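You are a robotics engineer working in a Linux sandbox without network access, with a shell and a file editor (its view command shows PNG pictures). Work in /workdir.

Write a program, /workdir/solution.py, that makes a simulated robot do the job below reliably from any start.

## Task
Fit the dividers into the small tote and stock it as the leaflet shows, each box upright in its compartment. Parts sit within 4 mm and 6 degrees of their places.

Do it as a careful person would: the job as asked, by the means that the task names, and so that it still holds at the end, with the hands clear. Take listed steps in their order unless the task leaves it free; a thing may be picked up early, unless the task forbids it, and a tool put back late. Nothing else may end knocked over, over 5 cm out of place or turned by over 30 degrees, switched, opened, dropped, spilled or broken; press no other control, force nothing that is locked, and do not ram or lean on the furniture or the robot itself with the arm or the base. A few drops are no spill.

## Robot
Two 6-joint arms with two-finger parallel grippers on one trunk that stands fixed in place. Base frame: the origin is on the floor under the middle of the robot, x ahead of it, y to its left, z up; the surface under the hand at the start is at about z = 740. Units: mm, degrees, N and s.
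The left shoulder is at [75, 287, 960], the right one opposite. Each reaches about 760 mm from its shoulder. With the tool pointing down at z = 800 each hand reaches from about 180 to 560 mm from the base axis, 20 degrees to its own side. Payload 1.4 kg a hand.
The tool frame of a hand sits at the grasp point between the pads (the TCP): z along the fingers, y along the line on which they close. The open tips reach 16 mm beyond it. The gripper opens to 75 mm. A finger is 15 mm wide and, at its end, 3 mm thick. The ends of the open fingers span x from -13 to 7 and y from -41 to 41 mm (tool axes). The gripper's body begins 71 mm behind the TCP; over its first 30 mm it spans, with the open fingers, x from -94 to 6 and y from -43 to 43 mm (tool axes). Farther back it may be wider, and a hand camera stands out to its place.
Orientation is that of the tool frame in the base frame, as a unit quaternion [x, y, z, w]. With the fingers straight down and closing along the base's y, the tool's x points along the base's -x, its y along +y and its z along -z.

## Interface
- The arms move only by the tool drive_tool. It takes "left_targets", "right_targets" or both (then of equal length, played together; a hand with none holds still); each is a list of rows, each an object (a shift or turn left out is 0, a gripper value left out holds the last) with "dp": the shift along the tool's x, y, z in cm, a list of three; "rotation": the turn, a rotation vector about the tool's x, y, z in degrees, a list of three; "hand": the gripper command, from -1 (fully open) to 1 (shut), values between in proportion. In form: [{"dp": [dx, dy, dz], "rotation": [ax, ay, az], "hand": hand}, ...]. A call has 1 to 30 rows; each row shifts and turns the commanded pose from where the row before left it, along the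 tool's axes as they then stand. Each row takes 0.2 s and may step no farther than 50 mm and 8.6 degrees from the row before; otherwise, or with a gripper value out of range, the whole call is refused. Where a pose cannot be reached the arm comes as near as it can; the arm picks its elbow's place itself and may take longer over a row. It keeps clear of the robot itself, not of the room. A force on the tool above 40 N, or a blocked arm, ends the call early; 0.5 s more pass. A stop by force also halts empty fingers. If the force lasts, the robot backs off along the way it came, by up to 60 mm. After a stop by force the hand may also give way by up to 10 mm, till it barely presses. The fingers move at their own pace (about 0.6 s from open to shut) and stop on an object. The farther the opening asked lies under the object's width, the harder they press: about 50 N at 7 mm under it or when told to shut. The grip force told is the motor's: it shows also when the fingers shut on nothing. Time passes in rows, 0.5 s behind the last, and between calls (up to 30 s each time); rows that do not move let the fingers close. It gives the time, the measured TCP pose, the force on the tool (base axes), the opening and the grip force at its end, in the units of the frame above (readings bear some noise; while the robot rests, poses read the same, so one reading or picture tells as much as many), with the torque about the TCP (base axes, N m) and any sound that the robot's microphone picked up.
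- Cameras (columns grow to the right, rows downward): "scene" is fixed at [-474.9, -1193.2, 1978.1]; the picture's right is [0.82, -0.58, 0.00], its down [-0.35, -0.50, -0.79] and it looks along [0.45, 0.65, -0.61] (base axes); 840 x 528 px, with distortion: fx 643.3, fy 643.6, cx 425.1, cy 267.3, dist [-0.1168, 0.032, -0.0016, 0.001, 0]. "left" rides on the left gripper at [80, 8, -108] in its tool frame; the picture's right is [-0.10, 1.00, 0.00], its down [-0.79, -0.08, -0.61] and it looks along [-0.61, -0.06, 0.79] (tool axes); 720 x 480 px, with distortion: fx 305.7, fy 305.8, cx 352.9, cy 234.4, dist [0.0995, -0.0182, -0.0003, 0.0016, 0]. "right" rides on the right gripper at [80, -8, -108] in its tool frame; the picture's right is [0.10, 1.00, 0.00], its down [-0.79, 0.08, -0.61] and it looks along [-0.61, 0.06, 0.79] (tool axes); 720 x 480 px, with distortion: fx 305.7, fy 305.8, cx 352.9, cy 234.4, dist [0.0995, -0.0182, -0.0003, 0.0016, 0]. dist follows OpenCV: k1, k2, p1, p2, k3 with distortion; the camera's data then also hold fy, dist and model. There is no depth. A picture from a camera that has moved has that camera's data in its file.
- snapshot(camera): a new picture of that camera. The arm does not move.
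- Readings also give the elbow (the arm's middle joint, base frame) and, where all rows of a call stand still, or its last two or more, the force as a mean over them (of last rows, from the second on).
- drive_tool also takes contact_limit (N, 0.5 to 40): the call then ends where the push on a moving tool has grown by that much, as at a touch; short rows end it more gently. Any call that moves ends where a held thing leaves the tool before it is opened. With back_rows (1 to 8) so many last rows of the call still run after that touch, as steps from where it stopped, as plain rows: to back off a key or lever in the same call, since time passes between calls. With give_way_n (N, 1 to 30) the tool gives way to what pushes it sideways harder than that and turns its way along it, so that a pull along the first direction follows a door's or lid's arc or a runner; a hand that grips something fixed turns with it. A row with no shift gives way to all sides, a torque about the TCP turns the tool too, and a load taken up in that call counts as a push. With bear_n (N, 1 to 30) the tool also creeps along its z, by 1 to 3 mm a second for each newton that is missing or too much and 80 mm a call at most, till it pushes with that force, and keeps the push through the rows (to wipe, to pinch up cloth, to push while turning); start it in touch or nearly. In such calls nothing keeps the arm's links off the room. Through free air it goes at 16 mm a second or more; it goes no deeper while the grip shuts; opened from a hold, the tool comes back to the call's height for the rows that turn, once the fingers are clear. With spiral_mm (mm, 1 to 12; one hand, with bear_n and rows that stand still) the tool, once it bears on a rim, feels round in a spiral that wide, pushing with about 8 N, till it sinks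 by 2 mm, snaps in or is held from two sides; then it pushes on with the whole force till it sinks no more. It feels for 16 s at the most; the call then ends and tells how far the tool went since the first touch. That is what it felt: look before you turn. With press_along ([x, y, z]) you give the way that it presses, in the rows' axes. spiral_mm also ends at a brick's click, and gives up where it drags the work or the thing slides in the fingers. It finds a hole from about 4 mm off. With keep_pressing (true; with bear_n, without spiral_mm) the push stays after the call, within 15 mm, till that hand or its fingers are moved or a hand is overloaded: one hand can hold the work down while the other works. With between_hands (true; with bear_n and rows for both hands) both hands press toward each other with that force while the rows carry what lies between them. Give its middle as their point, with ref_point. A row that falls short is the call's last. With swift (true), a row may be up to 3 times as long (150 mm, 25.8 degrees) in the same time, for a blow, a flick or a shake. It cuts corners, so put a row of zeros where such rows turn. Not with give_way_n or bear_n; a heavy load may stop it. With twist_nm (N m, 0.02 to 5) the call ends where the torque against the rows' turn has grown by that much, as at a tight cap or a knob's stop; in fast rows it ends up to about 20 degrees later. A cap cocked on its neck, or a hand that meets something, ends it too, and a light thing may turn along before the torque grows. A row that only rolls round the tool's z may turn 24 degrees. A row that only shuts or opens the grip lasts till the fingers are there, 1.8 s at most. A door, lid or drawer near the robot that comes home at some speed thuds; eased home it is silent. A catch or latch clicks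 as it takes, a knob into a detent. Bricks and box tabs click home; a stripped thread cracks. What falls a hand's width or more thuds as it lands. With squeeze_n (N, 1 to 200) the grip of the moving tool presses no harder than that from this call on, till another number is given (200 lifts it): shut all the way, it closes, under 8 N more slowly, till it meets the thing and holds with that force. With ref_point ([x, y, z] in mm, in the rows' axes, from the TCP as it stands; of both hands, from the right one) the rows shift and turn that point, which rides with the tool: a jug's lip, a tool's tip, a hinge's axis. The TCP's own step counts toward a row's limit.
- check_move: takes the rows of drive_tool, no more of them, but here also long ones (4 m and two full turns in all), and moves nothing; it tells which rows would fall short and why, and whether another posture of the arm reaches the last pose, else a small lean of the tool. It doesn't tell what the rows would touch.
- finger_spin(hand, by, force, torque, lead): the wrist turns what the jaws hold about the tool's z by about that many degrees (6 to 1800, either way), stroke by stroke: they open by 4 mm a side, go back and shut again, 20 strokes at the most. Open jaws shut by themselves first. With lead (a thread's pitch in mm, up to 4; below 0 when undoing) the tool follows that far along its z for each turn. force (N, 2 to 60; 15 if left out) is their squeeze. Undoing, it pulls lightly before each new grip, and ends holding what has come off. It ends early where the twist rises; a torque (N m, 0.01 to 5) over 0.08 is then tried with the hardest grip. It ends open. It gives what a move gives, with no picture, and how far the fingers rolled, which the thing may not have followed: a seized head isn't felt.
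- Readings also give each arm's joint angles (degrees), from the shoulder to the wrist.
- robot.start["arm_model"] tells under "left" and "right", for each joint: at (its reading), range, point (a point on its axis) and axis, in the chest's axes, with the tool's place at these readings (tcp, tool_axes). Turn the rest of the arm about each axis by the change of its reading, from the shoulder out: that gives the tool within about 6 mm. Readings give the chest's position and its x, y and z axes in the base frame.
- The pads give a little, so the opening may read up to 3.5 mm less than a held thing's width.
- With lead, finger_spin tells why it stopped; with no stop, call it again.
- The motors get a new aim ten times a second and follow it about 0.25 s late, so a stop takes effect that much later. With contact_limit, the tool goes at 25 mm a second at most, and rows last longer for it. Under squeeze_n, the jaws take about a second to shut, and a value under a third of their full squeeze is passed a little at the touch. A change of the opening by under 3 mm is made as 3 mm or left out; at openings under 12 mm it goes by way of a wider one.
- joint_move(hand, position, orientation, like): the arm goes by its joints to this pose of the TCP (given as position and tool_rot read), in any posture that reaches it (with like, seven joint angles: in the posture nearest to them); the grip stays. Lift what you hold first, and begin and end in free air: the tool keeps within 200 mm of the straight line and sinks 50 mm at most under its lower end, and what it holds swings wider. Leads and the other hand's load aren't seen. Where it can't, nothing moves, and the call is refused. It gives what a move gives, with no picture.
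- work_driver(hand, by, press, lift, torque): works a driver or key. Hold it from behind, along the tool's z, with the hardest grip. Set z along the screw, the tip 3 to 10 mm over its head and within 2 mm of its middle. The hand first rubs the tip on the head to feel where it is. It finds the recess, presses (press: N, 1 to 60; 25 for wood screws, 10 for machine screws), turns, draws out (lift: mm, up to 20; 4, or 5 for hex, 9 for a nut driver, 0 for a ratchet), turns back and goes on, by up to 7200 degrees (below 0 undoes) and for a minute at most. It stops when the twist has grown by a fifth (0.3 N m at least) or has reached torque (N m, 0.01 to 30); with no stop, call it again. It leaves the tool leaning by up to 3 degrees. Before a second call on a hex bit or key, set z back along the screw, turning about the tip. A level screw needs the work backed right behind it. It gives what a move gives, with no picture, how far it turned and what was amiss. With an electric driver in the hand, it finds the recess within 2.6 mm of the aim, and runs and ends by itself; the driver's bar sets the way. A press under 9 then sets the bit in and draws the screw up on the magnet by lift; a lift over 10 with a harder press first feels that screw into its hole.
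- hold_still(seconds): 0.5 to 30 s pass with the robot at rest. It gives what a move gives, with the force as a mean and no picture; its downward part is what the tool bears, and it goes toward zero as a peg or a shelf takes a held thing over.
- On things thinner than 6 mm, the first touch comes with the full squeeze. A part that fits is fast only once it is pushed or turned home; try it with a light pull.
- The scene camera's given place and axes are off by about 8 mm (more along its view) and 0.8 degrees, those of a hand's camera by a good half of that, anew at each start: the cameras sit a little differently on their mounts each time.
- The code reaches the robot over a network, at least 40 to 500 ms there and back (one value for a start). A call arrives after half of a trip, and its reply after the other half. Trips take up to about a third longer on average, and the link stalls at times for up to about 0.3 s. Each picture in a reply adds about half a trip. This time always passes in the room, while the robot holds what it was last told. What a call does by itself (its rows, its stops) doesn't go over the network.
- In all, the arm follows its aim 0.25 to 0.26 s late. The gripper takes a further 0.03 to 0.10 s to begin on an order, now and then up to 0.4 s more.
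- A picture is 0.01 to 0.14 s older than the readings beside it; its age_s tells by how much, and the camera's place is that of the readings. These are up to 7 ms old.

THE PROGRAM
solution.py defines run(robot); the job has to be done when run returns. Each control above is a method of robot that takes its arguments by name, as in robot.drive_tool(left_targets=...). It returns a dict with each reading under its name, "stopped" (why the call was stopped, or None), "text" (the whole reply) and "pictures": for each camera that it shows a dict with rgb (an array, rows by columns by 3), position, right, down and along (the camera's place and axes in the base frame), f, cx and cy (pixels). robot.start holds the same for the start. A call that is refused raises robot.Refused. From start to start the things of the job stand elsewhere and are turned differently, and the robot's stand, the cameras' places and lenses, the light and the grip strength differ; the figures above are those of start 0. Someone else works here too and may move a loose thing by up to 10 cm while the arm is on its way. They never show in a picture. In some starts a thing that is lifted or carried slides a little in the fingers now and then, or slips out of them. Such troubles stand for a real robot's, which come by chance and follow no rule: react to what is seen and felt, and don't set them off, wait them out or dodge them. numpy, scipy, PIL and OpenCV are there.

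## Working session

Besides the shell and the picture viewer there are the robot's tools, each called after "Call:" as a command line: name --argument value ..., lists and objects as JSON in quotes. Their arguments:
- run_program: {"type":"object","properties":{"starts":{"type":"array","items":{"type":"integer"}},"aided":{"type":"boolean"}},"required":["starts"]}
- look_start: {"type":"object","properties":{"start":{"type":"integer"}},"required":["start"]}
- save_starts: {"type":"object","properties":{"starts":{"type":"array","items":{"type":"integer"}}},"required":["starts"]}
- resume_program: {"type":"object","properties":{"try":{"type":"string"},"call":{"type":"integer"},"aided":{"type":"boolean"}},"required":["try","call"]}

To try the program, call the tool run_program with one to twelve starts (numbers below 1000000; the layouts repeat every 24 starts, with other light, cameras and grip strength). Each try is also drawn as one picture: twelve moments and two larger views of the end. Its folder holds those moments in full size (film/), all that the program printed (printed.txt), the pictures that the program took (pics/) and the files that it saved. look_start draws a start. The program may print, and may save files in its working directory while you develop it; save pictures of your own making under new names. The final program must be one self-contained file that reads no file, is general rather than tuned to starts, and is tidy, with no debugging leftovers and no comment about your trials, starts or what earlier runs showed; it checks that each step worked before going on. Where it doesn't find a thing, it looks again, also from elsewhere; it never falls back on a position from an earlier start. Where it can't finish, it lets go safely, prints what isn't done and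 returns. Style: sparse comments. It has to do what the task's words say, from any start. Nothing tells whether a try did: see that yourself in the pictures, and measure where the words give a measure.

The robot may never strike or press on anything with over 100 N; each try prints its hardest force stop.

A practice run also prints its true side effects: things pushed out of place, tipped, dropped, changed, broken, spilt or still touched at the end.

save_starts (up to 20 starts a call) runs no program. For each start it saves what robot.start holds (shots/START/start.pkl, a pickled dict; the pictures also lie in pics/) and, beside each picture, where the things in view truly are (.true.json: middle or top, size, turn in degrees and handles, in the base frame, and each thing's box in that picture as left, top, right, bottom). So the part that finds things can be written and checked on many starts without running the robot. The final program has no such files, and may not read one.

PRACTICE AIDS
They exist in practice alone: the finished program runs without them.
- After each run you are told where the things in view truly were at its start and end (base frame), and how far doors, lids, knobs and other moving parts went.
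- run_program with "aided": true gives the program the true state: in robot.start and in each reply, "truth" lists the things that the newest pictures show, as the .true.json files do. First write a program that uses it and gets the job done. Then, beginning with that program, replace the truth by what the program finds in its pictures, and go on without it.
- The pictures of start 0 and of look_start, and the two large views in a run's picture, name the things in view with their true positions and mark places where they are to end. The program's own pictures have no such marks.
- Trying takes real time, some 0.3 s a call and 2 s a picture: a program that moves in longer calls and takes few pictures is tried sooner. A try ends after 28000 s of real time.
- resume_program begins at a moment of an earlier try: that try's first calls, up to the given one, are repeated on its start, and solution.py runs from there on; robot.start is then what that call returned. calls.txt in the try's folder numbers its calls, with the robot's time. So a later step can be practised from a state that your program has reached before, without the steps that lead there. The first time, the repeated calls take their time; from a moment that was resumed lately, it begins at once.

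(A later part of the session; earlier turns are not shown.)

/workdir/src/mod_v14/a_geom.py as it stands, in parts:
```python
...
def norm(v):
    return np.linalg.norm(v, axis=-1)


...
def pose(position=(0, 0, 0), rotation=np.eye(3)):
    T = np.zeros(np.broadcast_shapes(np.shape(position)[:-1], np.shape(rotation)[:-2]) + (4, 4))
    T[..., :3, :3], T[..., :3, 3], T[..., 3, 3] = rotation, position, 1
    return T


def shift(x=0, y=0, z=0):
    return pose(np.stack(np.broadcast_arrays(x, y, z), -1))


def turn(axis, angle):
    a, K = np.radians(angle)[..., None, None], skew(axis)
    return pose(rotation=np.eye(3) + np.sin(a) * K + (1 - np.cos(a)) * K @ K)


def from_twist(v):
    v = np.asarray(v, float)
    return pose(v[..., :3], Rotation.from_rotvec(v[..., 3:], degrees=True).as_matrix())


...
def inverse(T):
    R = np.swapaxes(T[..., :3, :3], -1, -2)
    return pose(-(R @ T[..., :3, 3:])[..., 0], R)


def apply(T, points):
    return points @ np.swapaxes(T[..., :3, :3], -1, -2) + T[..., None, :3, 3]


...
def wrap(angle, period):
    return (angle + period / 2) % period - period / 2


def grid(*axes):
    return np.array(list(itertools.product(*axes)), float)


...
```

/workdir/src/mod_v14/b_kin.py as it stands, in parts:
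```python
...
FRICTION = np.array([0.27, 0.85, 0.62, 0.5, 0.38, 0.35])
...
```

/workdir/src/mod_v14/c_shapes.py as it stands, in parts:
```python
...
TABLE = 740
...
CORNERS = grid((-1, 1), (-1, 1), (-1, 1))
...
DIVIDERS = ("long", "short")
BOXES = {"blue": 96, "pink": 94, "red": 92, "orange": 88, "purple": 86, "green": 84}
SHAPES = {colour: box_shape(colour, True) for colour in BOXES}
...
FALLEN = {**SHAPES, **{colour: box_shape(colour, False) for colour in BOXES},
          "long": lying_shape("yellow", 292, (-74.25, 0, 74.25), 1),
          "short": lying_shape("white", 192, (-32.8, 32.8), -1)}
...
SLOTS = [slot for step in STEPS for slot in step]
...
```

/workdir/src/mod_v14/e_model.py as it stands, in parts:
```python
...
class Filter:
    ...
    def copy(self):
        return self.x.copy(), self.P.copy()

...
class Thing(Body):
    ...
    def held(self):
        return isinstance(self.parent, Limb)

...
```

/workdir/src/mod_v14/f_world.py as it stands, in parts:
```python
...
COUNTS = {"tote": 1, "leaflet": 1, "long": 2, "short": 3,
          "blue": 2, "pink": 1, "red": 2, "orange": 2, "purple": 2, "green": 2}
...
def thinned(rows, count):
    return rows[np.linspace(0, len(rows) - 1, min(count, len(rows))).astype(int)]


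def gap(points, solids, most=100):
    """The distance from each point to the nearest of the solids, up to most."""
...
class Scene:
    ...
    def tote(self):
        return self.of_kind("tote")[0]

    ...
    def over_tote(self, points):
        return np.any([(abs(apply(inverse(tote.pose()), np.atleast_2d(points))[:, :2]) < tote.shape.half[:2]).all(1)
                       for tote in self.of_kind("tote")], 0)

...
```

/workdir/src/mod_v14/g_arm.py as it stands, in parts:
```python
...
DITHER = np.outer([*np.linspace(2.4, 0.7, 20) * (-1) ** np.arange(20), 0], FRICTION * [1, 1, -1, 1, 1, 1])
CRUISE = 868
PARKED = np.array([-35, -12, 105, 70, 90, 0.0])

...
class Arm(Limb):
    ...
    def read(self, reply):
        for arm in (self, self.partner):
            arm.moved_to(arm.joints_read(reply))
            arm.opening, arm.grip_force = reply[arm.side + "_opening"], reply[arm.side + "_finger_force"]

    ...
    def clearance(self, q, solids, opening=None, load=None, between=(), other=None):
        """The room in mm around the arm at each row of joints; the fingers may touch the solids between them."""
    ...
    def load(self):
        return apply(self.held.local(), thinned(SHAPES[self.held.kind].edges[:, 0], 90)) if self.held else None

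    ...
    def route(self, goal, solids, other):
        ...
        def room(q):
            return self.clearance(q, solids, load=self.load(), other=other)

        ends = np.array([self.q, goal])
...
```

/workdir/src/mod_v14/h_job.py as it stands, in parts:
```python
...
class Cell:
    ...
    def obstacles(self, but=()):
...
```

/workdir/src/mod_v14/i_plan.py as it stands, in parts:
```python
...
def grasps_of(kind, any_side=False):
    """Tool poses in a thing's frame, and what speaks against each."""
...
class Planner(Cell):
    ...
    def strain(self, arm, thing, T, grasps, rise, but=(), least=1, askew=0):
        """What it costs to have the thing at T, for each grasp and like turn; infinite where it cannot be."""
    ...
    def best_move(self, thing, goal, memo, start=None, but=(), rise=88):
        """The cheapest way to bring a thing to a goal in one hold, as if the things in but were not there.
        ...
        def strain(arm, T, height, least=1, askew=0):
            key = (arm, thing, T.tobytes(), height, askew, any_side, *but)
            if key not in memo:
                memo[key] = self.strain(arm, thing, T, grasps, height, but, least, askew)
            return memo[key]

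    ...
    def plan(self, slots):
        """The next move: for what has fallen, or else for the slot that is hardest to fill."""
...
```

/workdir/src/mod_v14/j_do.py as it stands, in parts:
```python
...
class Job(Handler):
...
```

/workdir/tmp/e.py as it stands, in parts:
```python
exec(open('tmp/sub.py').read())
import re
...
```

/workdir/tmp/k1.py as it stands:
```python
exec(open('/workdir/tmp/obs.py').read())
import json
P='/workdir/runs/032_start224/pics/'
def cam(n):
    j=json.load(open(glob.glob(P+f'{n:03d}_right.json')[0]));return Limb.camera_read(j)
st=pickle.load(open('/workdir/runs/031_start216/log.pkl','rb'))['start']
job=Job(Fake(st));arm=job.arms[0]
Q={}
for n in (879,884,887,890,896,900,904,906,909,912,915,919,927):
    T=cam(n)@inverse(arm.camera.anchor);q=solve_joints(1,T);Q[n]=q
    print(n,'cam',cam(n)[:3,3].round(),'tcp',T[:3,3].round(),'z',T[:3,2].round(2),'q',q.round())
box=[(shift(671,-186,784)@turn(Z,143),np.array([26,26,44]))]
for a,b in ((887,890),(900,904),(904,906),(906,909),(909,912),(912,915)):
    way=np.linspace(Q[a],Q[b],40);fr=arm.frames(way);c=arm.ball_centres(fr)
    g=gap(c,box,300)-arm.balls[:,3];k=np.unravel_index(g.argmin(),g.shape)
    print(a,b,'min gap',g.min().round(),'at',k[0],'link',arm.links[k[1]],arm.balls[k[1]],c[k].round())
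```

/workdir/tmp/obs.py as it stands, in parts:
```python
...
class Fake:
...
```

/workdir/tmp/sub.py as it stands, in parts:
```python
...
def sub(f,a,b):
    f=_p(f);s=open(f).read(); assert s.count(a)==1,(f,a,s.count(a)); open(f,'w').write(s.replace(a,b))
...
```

View /workdir/tmp/a.png

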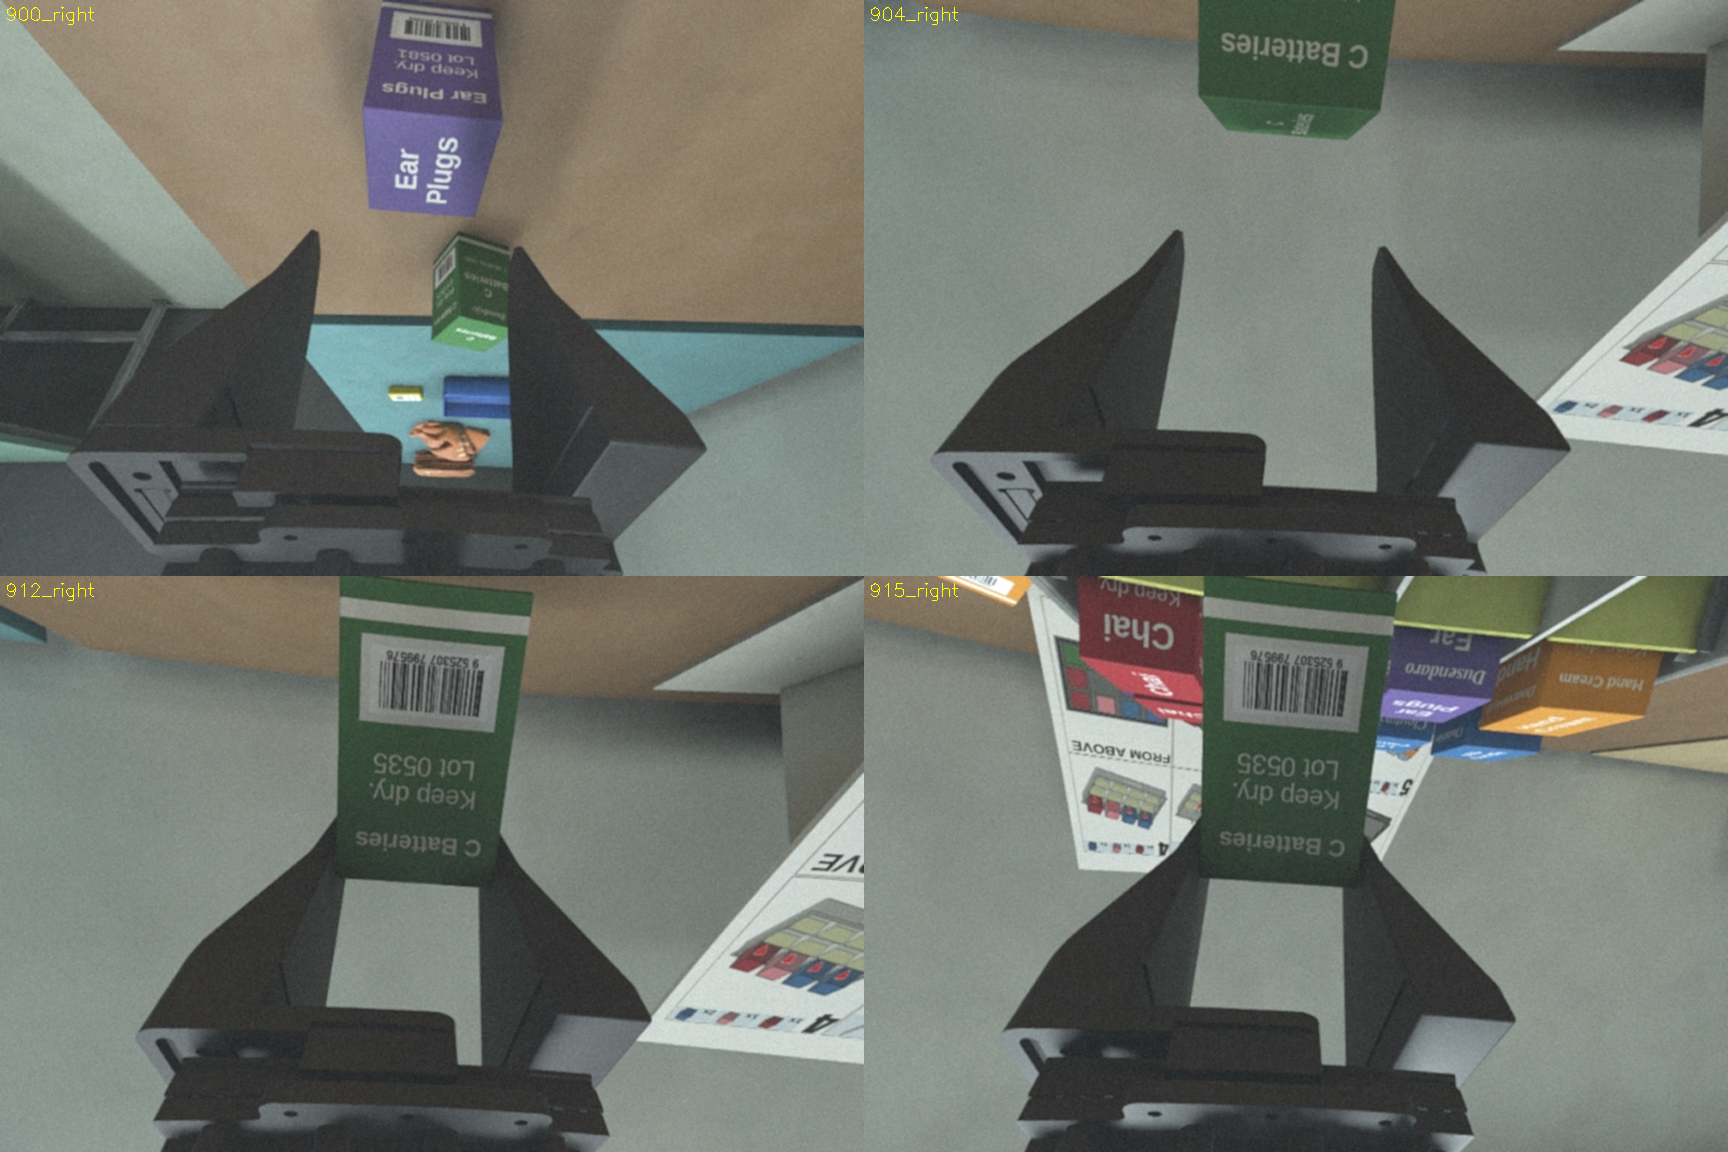

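```bash
cd /workdir && python - <<'E'
import glob,re
pics=sorted(int(f.split('/')[-1].split('_')[0]) for f in glob.glob('runs/032_start224/pics/*.png'))[3:]
calls=[l.split() for l in open('runs/032_start224/calls.txt') if l[0].isdigit()]
snaps=[i for i,c in enumerate(calls) if c[-1]=='snapshot']
print(len(pics),len(snaps))
for a,b in ((900,904),(909,912),(912,915)):
    i,j=snaps[pics.index(a)],snaps[pics.index(b)]
    print(a,b,[(c[0],c[1],c[-1][:5]) for c in calls[i:j+1]])
E
cat >> tmp/k1.py <<'E'
Tb=shift(781+11,-349,816-34)  # the green box while gripped, in the read frame
local=inverse(arm.pose(Q[909]))@Tb
pts=thinned(SHAPES['green'].edges[:,0],90);pts=np.vstack([pts,CORNERS*SHAPES['green'].half])
way=np.linspace(Q[912],Q[915],21)
for q in way[:12]:
    p=apply(arm.pose(q)@local,pts);print(arm.pose(q)[:3,3].round(),'bottom',p[:,2].min().round(),'gap',gap(p,box,300).min().round())
print('load points, lowest z in box frame',np.sort(thinned(SHAPES['green'].edges[:,0],90)[:,2])[:10])
E
python tmp/k1.py | tail -14; grep -n "def load" -A3 mod/g_arm.py
```

```text
374 374
900 904 [('836', '2747.5', 'snaps'), ('837', '2749.9', 'drive'), ('838', '2754.6', 'drive'), ('839', '2755.9', 'joint'), ('840', '2756.4', 'snaps')]
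909 912 [('845', '2775.0', 'snaps'), ('846', '2778.4', 'drive'), ('847', '2780.8', 'drive'), ('848', '2781.3', 'snaps')]
912 915 [('848', '2781.3', 'snaps'), ('849', '2787.3', 'drive'), ('850', '2792.5', 'drive'), ('851', '2793.0', 'snaps')]
912 915 min gap 52.0 at 12 link 6 [  88.   -8. -121.   21.] [ 583. -221.  871.]
[ 770. -348.  862.] bottom 783.0 gap 123.0
[ 768. -324.  866.] bottom 787.0 gap 103.0
[ 764. -300.  870.] bottom 791.0 gap 83.0
[ 758. -277.  874.] bottom 795.0 gap 65.0
[ 751. -254.  877.] bottom 798.0 gap 45.0
[ 743. -232.  881.] bottom 802.0 gap 25.0
[ 733. -210.  884.] bottom 805.0 gap 4.0
[ 722. -189.  887.] bottom 808.0 gap 7.0
[ 710. -169.  890.] bottom 811.0 gap -4.0
[ 697. -150.  893.] bottom 814.0 gap -8.0
[ 682. -131.  896.] bottom 816.0 gap -4.0
[ 667. -114.  898.] bottom 819.0 gap 18.0
load points, lowest z in box frame [-39.29 -39.29 -39.29 -34.38 -34.38 -34.38 -29.47 -29.47 -29.47 -24.56]
137:    def load(self):
138-        return apply(self.held.local(), thinned(SHAPES[self.held.kind].edges[:, 0], 90)) if self.held else None
139-
140-    def bulk(self, q=None, loaded=True):
```

```bash
cd /workdir && cat > tmp/k2.py <<'E'
# how far below the command does the tool rest at the end of long moves?
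exec(open('/workdir/tmp/obs.py').read())
rows=[]
for run in sys.argv[1:]:
    d=pickle.load(open(f'/workdir/runs/{run}/log.pkl','rb'));cmd={}
    for name,k,r in d['calls']:
        if name=='joint_move':
            cmd[k['hand']]=pose(k['position'],Rotation.from_quat(k['orientation']).as_matrix())
        elif name=='drive_tool':
            s='left' if 'left_targets' in k else 'right'
            if s not in cmd: continue
            T0=cmd[s]
            for row in k[s+'_targets']:
                cmd[s]=cmd[s]@from_twist([*np.array(row.get('dp',[0,0,0]))*10,*row.get('rotation',[0,0,0])])
            if r['stopped']: del cmd[s];continue
            if norm((cmd[s]-T0)[:3,3])>30:
                reach=norm(cmd[s][:2,3]-[60,300 if s=='left' else -300])
                rows.append([reach,r[s+'_position'][2]-cmd[s][2,3],norm(np.array(r[s+'_position'][:2])-cmd[s][:2,3]),cmd[s][2,3]-T0[2,3],r[s+'_finger_force']>2])
A=np.array(rows)
for lo,hi in((0,400),(400,500),(500,600),(600,800)):
    for up in(0,1):
        B=A[(A[:,0]>lo)&(A[:,0]<hi)&((A[:,3]>10)==up)]
        if len(B): print(lo,hi,'rising' if up else 'other',len(B),'dz',np.percentile(B[:,1],[0,5,50,95]).round(),'dxy',np.percentile(B[:,2],[50,95,100]).round())
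E
python tmp/k2.py 031_start216 031_start217 031_start218 031_start223
cat > tmp/h.py <<'E'
exec(open('/workdir/tmp/obs.py').read())
_st=pickle.load(open('/workdir/tmp/st.pkl','rb'))
def make(tote,leaflet,empty,others=(),stands=(),hull=None):
    """a world with all slots filled but the empty ones"""
    job=Job(Fake(_st));w=job.world
    def add(kind,parent,T,fallen=False):
        t=Thing(w.state,kind,parent,T,0,fallen);w.things.append(t);return t
    t=add('tote',None,shift(tote[0],tote[1],775)@turn(Z,tote[2]));add('leaflet',None,shift(leaflet[0],leaflet[1],868)@turn(Z,leaflet[2]))
    for k,(kind,L) in enumerate(SLOTS):
        if k not in empty: add(kind,t,L)
    for kind,T,f in others: add(kind,None,T,f)
    for kind,(x,y,a) in stands: w.stands[kind]=(shift(x,y,TABLE+11)@turn(Z,a),np.array([68,22*COUNTS[kind]-8,11]))
    w.ground=cv2.convexHull(np.float32(hull));w.surveyed=w.calibrated=True
    for a in job.arms: a.q=a.aim=PARKED.copy()
    return job
E
python - <<'E'
import pickle
d=pickle.load(open('/workdir/runs/031_start216/log.pkl','rb'));pickle.dump(d['start'],open('/workdir/tmp/st.pkl','wb'))
E
grep -h "FINAL tote" runs/*start200/log.txt runs/*start176/log.txt; grep -h "lea" runs/029_start200/log.txt | head -3; ls shots | head -30; python -c "
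import json,glob
for f in glob.glob('shots/8/**/*scene.true.json',recursive=True): print([ (t['name'],t.get('centre'),t.get('yaw')) for t in json.load(open(f)) if 'leaf' in t['name']] )"
```

```text
0 400 other 92 dz [-12.  -6.  -0.   6.] dxy [2. 5. 7.]
0 400 rising 113 dz [-13. -10.  -1.   2.] dxy [3. 6. 8.]
400 500 other 111 dz [-14. -11.  -1.   5.] dxy [ 3.  7. 12.]
400 500 rising 76 dz [-16. -12.  -9.   2.] dxy [3. 5. 7.]
500 600 other 94 dz [-18. -11.  -1.   7.] dxy [ 3.  7. 11.]
500 600 rising 68 dz [-18. -15. -12.   2.] dxy [3. 6. 7.]
600 800 other 24 dz [-20. -16.  -3.  14.] dxy [3. 6. 7.]
600 800 rising 18 dz [-46. -33. -13.  -2.] dxy [ 3.  8. 11.]
[344] FINAL tote [572.19  46.27 774.97   0.01   0.05  12.09]
[349] FINAL tote [576.06  49.04 774.96   0.04   0.03  11.99]
[  7]   see l 4.4 red0.18 tot0.87 blu1.00 sho0.72 sho0.73 lea1.00 sho1.00
[  7]         new leaflet [757.  38. 868.] 0.97 0.96 79.0 True
[  8]   see l 2.2 red1.00 tot1.00 blu0.97 sho0.80 sho0.97 lea0.84 sho0.92
0
1
10
11
12
13
14
15
16
17
18
19
2
20
21
22
23
3
4
5
6
7
8
9Traceback (most recent call last):
  File "<string>", line 3, in <module>
    for f in glob.glob('shots/8/**/*scene.true.json',recursive=True): print([ (t['name'],t.get('centre'),t.get('yaw')) for t in json.load(open(f)) if 'leaf' in t['name']] )
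                                                                                                                                                                ~^^^^^^^^
TypeError: string indices must be integers, not 'str'
```

```bash
cd /workdir && python - <<'E'
exec(open('tmp/sub.py').read())
sub('g_arm','thinned(SHAPES[self.held.kind].edges[:, 0], 90)','thinned(FALLEN[self.held.kind].edges[:, 0], 110)')
sub('g_arm','''            return self.clearance(q, solids, load=self.load(), other=other)
''','''            return np.min([self.clearance(q + sag, solids, load=self.load(), other=other) for sag in (0, SAG)], 0)
''')
sub('g_arm','''CRUISE = 868
''','''SAG = 1.4 * FRICTION * [0, 1, 1, 0, 0, 0]  # by how much shoulder and elbow may hang on their way
CRUISE = 868
''')
E
python - <<'E'
import json,glob
f=glob.glob('/workdir/shots/8/**/*scene.true.json',recursive=True)[0];d=json.load(open(f));print(d.keys());
k=[k for k in d if isinstance(d[k],list)][0];print([t['name'] for t in d[k]]);print(d[k][0])
E
ls tmp/cache | head -30; cat tmp/q.py | head -30; sed -n 1,60p mod/i_plan.py | head -5; grep -h "new leaflet" runs/02[89]*/log.txt runs/03[01]*/log.txt | awk '{print $5,$6,$7}' | uniq | head -50 | tr '\n' ' '
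```

```text
dict_keys(['time_s', 'things'])
['small tote', 'long divider', 'long divider', 'short divider', 'short divider', 'short divider', 'candle bulb box', 'candle bulb box', 'gauze box', 'loose tea box', 'hand cream box', 'ear plug box', 'loose tea box', 'hand cream box', 'ear plug box', 'small battery box']
{'name': 'small tote', 'centre': [575.0, 45.0, 775.0], 'size': [310.0, 210.0, 70.0], 'yaw': -78.0, 'tilt': 0, 'foot_top_z': [740.0, 810.0], 'box': [352, 252, 437, 324]}
028_start195_11.pkl
028_start196_11.pkl
029_start206_11.pkl
030_start209_11.pkl
030_start212_11.pkl
030_start213_11.pkl
import pickle,sys
run,name,a,b=sys.argv[1],sys.argv[2],int(sys.argv[3]),int(sys.argv[4])
d=pickle.load(open(f'/workdir/runs/{run}/log.pkl','rb'))
n=2;last=None
for nm,k,r in d['calls']:
    n+=nm=='snapshot'
    if a<=n<=b and nm=='snapshot':
        s=[([round(x) for x in t['centre']],round(t['yaw']),t.get('tilt')) for t in r.get('truth',[]) if name in t['name']]
        if s!=last: print(n,s)
        last=s
# ---------------------------------------------------------------- planning

Move = collections.namedtuple("Move", "cost arm thing grasp goal handover", defaults=[False])
NO_MOVE = Move(np.inf, None, None, None, None)
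EASY, HARD = 15, 40
[615. -62. 868.] [706. 25. 868.] [685. 142. 868.] [642. -42. 868.] [651. 40. 868.] [658. 38. 868.] [ 651. -110. [ 644. -147. [757. 38. 868.] [ 702. -100. [618. 273. 868.] [609. 153. 868.] [693. 20. 868.] [699. -94. 868.] [716. -32. 868.] [694. -76. 868.] [765. 50. 868.] [850. 119. 868.] [776. 96. 868.] [644. 79. 868.] [649. -5. 868.] [718. 117. 868.] [636. 132. 868.] [653. -27. 868.] [632. 75. 868.] [586. 11. 868.] [822. 338. 868.] [ 805. -145. [693. 21. 868.] [691. 156. 868.] [804. 68. 868.] [633. -42. 868.] [648. 48. 868.] [642. 49. 868.] [ 652. -110. [ 636. -148. 
```

```bash
cd /workdir && cat >> tmp/h.py <<'E'
import json
def layout(n):
    th=json.load(open(glob.glob(f'/workdir/shots/{n}/**/*scene.true.json',recursive=True)[0]))['things']
    t=th[0];tote=(*t['centre'][:2],wrap(t['yaw']-90,180))
    T=shift(*tote[:2],0)@turn(Z,tote[2]);lea=(*(T@shift(182,0,0))[:2,3],tote[2])
    stands=[(k,(*np.mean([u['centre'][:2] for u in th if NAMES[u['name']]==k],0),[u['yaw'] for u in th if NAMES[u['name']]==k][0])) for k in DIVIDERS]
    hull=np.vstack([np.array(u['centre'][:2])+grid((-26,26),(-26,26)) for u in th if NAMES[u['name']] in BOXES]+[apply(T,CORNERS*[105,155,0])[:,:2]])
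    return tote,lea,stands,hull
def case(seed):
    """a box lying at random near the tote"""
    r=np.random.default_rng(seed);n=seed%24;tote,lea,stands,hull=layout(n)
    k=r.integers(5,16);kind=SLOTS[k][0];row=5+(4 if k>8 else 0)+(3 if k>11 else 0)
    empty=[j for j in range(row,16) if j>=k]
    job=make(tote,lea,empty,[],stands,hull);half=SHAPES[kind].half
    while True:
        p=apply(job.world.tote.pose(),np.array([[r.uniform(-220,130),r.uniform(-270,270),0]]))[0]
        T=shift(p[0],p[1],TABLE+26)@turn(Z,r.uniform(-180,180))@turn(Y,90)
        g=gap(apply(T,FALLEN[kind].edges[:,0]),job.obstacles()).min()
        if 0<g<45 and not job.world.over_tote(p) and p[0]>200: break
    box=Thing(job.world.state,kind,None,T,0,True);job.world.things.append(box)
    return job,box,SLOTS[k],g
E
cat > tmp/k3.py <<'E'
exec(open('/workdir/tmp/h.py').read())
tote,lea,stands,hull=layout(8)
for yaw in (27,207):
    job=make((577,43,12),(757,38,12),[12],[('orange',shift(618,-154,766)@turn(Z,yaw)@turn(Y,90),True)],stands,hull)
    box=job.world.things[-1];grasps,costs=grasps_of('orange',True)
    for arm in job.arms:
        a=job.strain(arm,box,box.pose(),grasps,45);b=job.strain(arm,box,box.pose(),grasps,45,but=[job.world.tote,*job.world.things])
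        print(yaw,arm.side,'picks',np.isfinite(a).sum(),'without obstacles',np.isfinite(b).sum(),len(grasps))
    t=time.time();m=job.plan([SLOTS[12]]);print(m.cost,time.time()-t)
E
python tmp/k3.py
cat > tmp/k4.py <<'E'
exec(open('/workdir/tmp/h.py').read())
for seed in range(int(sys.argv[1]),int(sys.argv[2])):
    job,box,slot,g=case(seed);t=time.time();m=job.plan([slot])
    L=inverse(job.world.tote.pose())@box.pose()
    print(seed,box.kind,box.pose()[:2,3].round(),'in tote frame',L[:2,3].round(),'axis',round(np.degrees(np.arctan2(box.pose()[1,2],box.pose()[0,2]))),'gap',round(g),'cost',round(m.cost,1),'pickable',job.best_move(box,None,{}).arm is not None,'t',round(time.time()-t),flush=True)
E
(timeout 400 python tmp/k4.py 0 30 > tmp/k4a.txt &); timeout 400 python tmp/k4.py 30 60 > tmp/k4b.txt; sleep 20; cat tmp/k4a.txt tmp/k4b.txt
```

```text
27 right picks 5 without obstacles 6 180
27 left picks 0 without obstacles 0 180
16.258318717207544 4.8637988567352295
207 right picks 5 without obstacles 6 180
207 left picks 0 without obstacles 0 180
18.92931871720757 0.994943380355835
0 green [519. 182.] in tote frame [ 65. 223.] axis 38 gap 18 cost 21.1 pickable True t 13
1 purple [350. 122.] in tote frame [-179.   67.] axis 100 gap 34 cost 9.9 pickable True t 0
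2 green [367.  27.] in tote frame [-154.  -83.] axis 4 gap 4 cost 16.0 pickable True t 9
3 purple [279.  36.] in tote frame [-164.  127.] axis -139 gap 3 cost 17.2 pickable True t 10
4 orange [300. 209.] in tote frame [-159.  201.] axis 16 gap 26 cost 22.9 pickable True t 1
5 orange [ 559. -188.] in tote frame [  88. -235.] axis 65 gap 30 cost 19.7 pickable True t 6
6 orange [ 466. -283.] in tote frame [ -31. -212.] axis 132 gap 8 cost 18.7 pickable True t 7
7 green [339.  74.] in tote frame [-115.  202.] axis -178 gap 22 cost 25.3 pickable True t 2
8 orange [ 532. -181.] in tote frame [ -90. -212.] axis -8 gap 23 cost 17.9 pickable True t 5
9 orange [ 603. -341.] in tote frame [ 103. -222.] axis -47 gap 17 cost 19.6 pickable True t 6
10 purple [331. 236.] in tote frame [-147.  177.] axis -126 gap 22 cost 12.8 pickable True t 1
11 blue [313. 114.] in tote frame [-168.  231.] axis -155 gap 17 cost 20.4 pickable True t 1
12 red [327.  88.] in tote frame [-180.  214.] axis 129 gap 44 cost 16.8 pickable True t 1
13 green [ 511. -254.] in tote frame [ -39. -207.] axis 113 gap 3 cost 16.8 pickable True t 4
14 blue [ 557. -321.] in tote frame [  41. -236.] axis 53 gap 28 cost 16.7 pickable True t 5
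15 green [305. 149.] in tote frame [-133.  162.] axis -87 gap 0 cost 16.5 pickable True t 5
16 purple [ 382. -128.] in tote frame [ -69. -219.] axis -55 gap 14 cost 10.1 pickable True t 0
17 purple [ 325. -150.] in tote frame [-157. -181.] axis -14 gap 10 cost 16.7 pickable True t 8
18 green [ 317. -172.] in tote frame [-178. -178.] axis 82 gap 11 cost 21.9 pickable True t 1
19 red [ 622. -183.] in tote frame [ 101. -244.] axis -148 gap 43 cost 17.9 pickable True t 1
20 green [ 413. -103.] in tote frame [ -59. -204.] axis 8 gap 19 cost 18.0 pickable True t 8
21 red [274. 277.] in tote frame [-181.  247.] axis 63 gap 6 cost 12.0 pickable True t 0
22 purple [ 291. -234.] in tote frame [-150. -222.] axis 55 gap 38 cost 16.8 pickable True t 7
23 blue [ 435. -180.] in tote frame [  18. -202.] axis 170 gap 10 cost 20.4 pickable True t 21
24 orange [264.  90.] in tote frame [-190.  131.] axis 115 gap 15 cost 18.3 pickable True t 2
25 purple [ 599. -136.] in tote frame [  55. -205.] axis -99 gap 2 cost 11.9 pickable True t 0
30 blue [ 427. -290.] in tote frame [ -70. -220.] axis 33 gap 17 cost 17.0 pickable True t 8
31 red [254. -32.] in tote frame [-196.   93.] axis -10 gap 42 cost 17.8 pickable True t 9
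32 green [ 539. -154.] in tote frame [ -76. -188.] axis -165 gap 5 cost inf pickable False t 0
33 green [471.  99.] in tote frame [-21. 220.] axis -88 gap 23 cost 16.5 pickable True t 6
34 blue [322. 258.] in tote frame [-157.  199.] axis 180 gap 22 cost 18.2 pickable True t 6
35 blue [419. 135.] in tote frame [-60. 235.] axis 161 gap 15 cost 11.5 pickable True t 0
36 orange [426. 100.] in tote frame [-81. 213.] axis -35 gap 9 cost 19.3 pickable True t 4
37 blue [ 562. -280.] in tote frame [  12. -233.] axis 73 gap 25 cost 17.1 pickable True t 3
38 pink [ 623. -328.] in tote frame [ 106. -249.] axis 121 gap 41 cost 23.2 pickable True t 1
39 green [298. 225.] in tote frame [-140.  238.] axis 60 gap 17 cost 19.1 pickable True t 2
40 red [305. 240.] in tote frame [-146.  149.] axis 107 gap 3 cost 9.9 pickable True t 0
41 orange [ 584. -222.] in tote frame [ 105. -238.] axis 95 gap 39 cost inf pickable False t 0
42 blue [ 549. -204.] in tote frame [  55. -201.] axis -18 gap 8 cost inf pickable False t 0
43 purple [384. 293.] in tote frame [-112.  244.] axis 122 gap 40 cost 9.9 pickable True t 0
44 orange [294. 290.] in tote frame [-163.  193.] axis -121 gap 32 cost 18.1 pickable True t 1
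45 green [ 481. -216.] in tote frame [  26. -246.] axis 72 gap 44 cost 16.2 pickable True t 6
46 purple [ 248. -135.] in tote frame [-193. -123.] axis 44 gap 14 cost 17.8 pickable True t 7
47 blue [ 390. -191.] in tote frame [ -27. -209.] axis 92 gap 5 cost 29.4 pickable True t 12
48 blue [533. 178.] in tote frame [ 79. 219.] axis 136 gap 13 cost 16.2 pickable True t 1
49 blue [ 336. -161.] in tote frame [-209. -216.] axis 122 gap 13 cost 15.5 pickable True t 1
50 purple [334. -98.] in tote frame [-176. -210.] axis 174 gap 41 cost 24.5 pickable True t 2
51 orange [ 425. -287.] in tote frame [ -94. -220.] axis -119 gap 15 cost 11.9 pickable True t 0
52 green [ 298. -134.] in tote frame [-214. -138.] axis 161 gap 38 cost 17.1 pickable True t 9
53 purple [266. 118.] in tote frame [-183.   90.] axis 115 gap 12 cost 15.4 pickable True t 2
54 red [ 458. -298.] in tote frame [ -38. -227.] axis 28 gap 27 cost 16.2 pickable True t 5
55 green [ 550. -369.] in tote frame [ 111. -233.] axis -3 gap 30 cost 19.4 pickable True t 5
56 orange [ 635. -193.] in tote frame [   9. -246.] axis -115 gap 40 cost 20.2 pickable True t 1
57 blue [ 303. -259.] in tote frame [-195. -134.] axis 19 gap 37 cost 17.1 pickable True t 6
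58 purple [590. 243.] in tote frame [110. 208.] axis -18 gap 6 cost 16.5 pickable True t 9
59 purple [ 616. -281.] in tote frame [  69. -207.] axis -44 gap 2 cost inf pickable False t 0
```

```bash
cd /workdir && ls && wc -l mod/* && cat build.sh final.sh && cat tmp/h.py tmp/k3.py tmp/k4.py
```

```text
build.sh
final.sh
mod
pics
runs
shots
solution.py
src
start0
tmp
    86 mod/a_geom.py
    82 mod/b_kin.py
   150 mod/c_shapes.py
   133 mod/d_view.py
   213 mod/e_model.py
   667 mod/f_world.py
   178 mod/g_arm.py
   130 mod/h_job.py
   259 mod/i_plan.py
   476 mod/j_do.py
   102 mod/z_debug.py
  2476 total
#!/bin/bash
cd /workdir; cat mod/[a-y]_*.py $1 mod/z_debug.py > solution.py; python -c "import ast;ast.parse(open('solution.py').read())"; wc -l solution.py
#!/bin/bash
# the clean build
cd /workdir; cat mod/[a-y]_*.py | grep -v '^ *note(\|^ *self\.notes' | python -c "
import sys;s=sys.stdin.read().rstrip('\n')+'\n';open('${1:-solution.py}','w').write(s)
import ast;ast.parse(s)"; wc -l ${1:-solution.py}
exec(open('/workdir/tmp/obs.py').read())
_st=pickle.load(open('/workdir/tmp/st.pkl','rb'))
def make(tote,leaflet,empty,others=(),stands=(),hull=None):
    """a world with all slots filled but the empty ones"""
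    job=Job(Fake(_st));w=job.world
    def add(kind,parent,T,fallen=False):
        t=Thing(w.state,kind,parent,T,0,fallen);w.things.append(t);return t
    t=add('tote',None,shift(tote[0],tote[1],775)@turn(Z,tote[2]));add('leaflet',None,shift(leaflet[0],leaflet[1],868)@turn(Z,leaflet[2]))
    for k,(kind,L) in enumerate(SLOTS):
        if k not in empty: add(kind,t,L)
    for kind,T,f in others: add(kind,None,T,f)
    for kind,(x,y,a) in stands: w.stands[kind]=(shift(x,y,TABLE+11)@turn(Z,a),np.array([68,22*COUNTS[kind]-8,11]))
    w.ground=cv2.convexHull(np.float32(hull));w.surveyed=w.calibrated=True
    for a in job.arms: a.q=a.aim=PARKED.copy()
    return job
import json
def layout(n):
    th=json.load(open(glob.glob(f'/workdir/shots/{n}/**/*scene.true.json',recursive=True)[0]))['things']
    t=th[0];tote=(*t['centre'][:2],wrap(t['yaw']-90,180))
    T=shift(*tote[:2],0)@turn(Z,tote[2]);lea=(*(T@shift(182,0,0))[:2,3],tote[2])
    stands=[(k,(*np.mean([u['centre'][:2] for u in th if NAMES[u['name']]==k],0),[u['yaw'] for u in th if NAMES[u['name']]==k][0])) for k in DIVIDERS]
    hull=np.vstack([np.array(u['centre'][:2])+grid((-26,26),(-26,26)) for u in th if NAMES[u['name']] in BOXES]+[apply(T,CORNERS*[105,155,0])[:,:2]])
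    return tote,lea,stands,hull
def case(seed):
    """a box lying at random near the tote"""
    r=np.random.default_rng(seed);n=seed%24;tote,lea,stands,hull=layout(n)
    k=r.integers(5,16);kind=SLOTS[k][0];row=5+(4 if k>8 else 0)+(3 if k>11 else 0)
    empty=[j for j in range(row,16) if j>=k]
    job=make(tote,lea,empty,[],stands,hull);half=SHAPES[kind].half
    while True:
        p=apply(job.world.tote.pose(),np.array([[r.uniform(-220,130),r.uniform(-270,270),0]]))[0]
        T=shift(p[0],p[1],TABLE+26)@turn(Z,r.uniform(-180,180))@turn(Y,90)
        g=gap(apply(T,FALLEN[kind].edges[:,0]),job.obstacles()).min()
        if 0<g<45 and not job.world.over_tote(p) and p[0]>200: break
    box=Thing(job.world.state,kind,None,T,0,True);job.world.things.append(box)
    return job,box,SLOTS[k],g
exec(open('/workdir/tmp/h.py').read())
tote,lea,stands,hull=layout(8)
for yaw in (27,207):
    job=make((577,43,12),(757,38,12),[12],[('orange',shift(618,-154,766)@turn(Z,yaw)@turn(Y,90),True)],stands,hull)
    box=job.world.things[-1];grasps,costs=grasps_of('orange',True)
    for arm in job.arms:
        a=job.strain(arm,box,box.pose(),grasps,45);b=job.strain(arm,box,box.pose(),grasps,45,but=[job.world.tote,*job.world.things])
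        print(yaw,arm.side,'picks',np.isfinite(a).sum(),'without obstacles',np.isfinite(b).sum(),len(grasps))
    t=time.time();m=job.plan([SLOTS[12]]);print(m.cost,time.time()-t)
exec(open('/workdir/tmp/h.py').read())
for seed in range(int(sys.argv[1]),int(sys.argv[2])):
    job,box,slot,g=case(seed);t=time.time();m=job.plan([slot])
    L=inverse(job.world.tote.pose())@box.pose()
    print(seed,box.kind,box.pose()[:2,3].round(),'in tote frame',L[:2,3].round(),'axis',round(np.degrees(np.arctan2(box.pose()[1,2],box.pose()[0,2]))),'gap',round(g),'cost',round(m.cost,1),'pickable',job.best_move(box,None,{}).arm is not None,'t',round(time.time()-t),flush=True)
```

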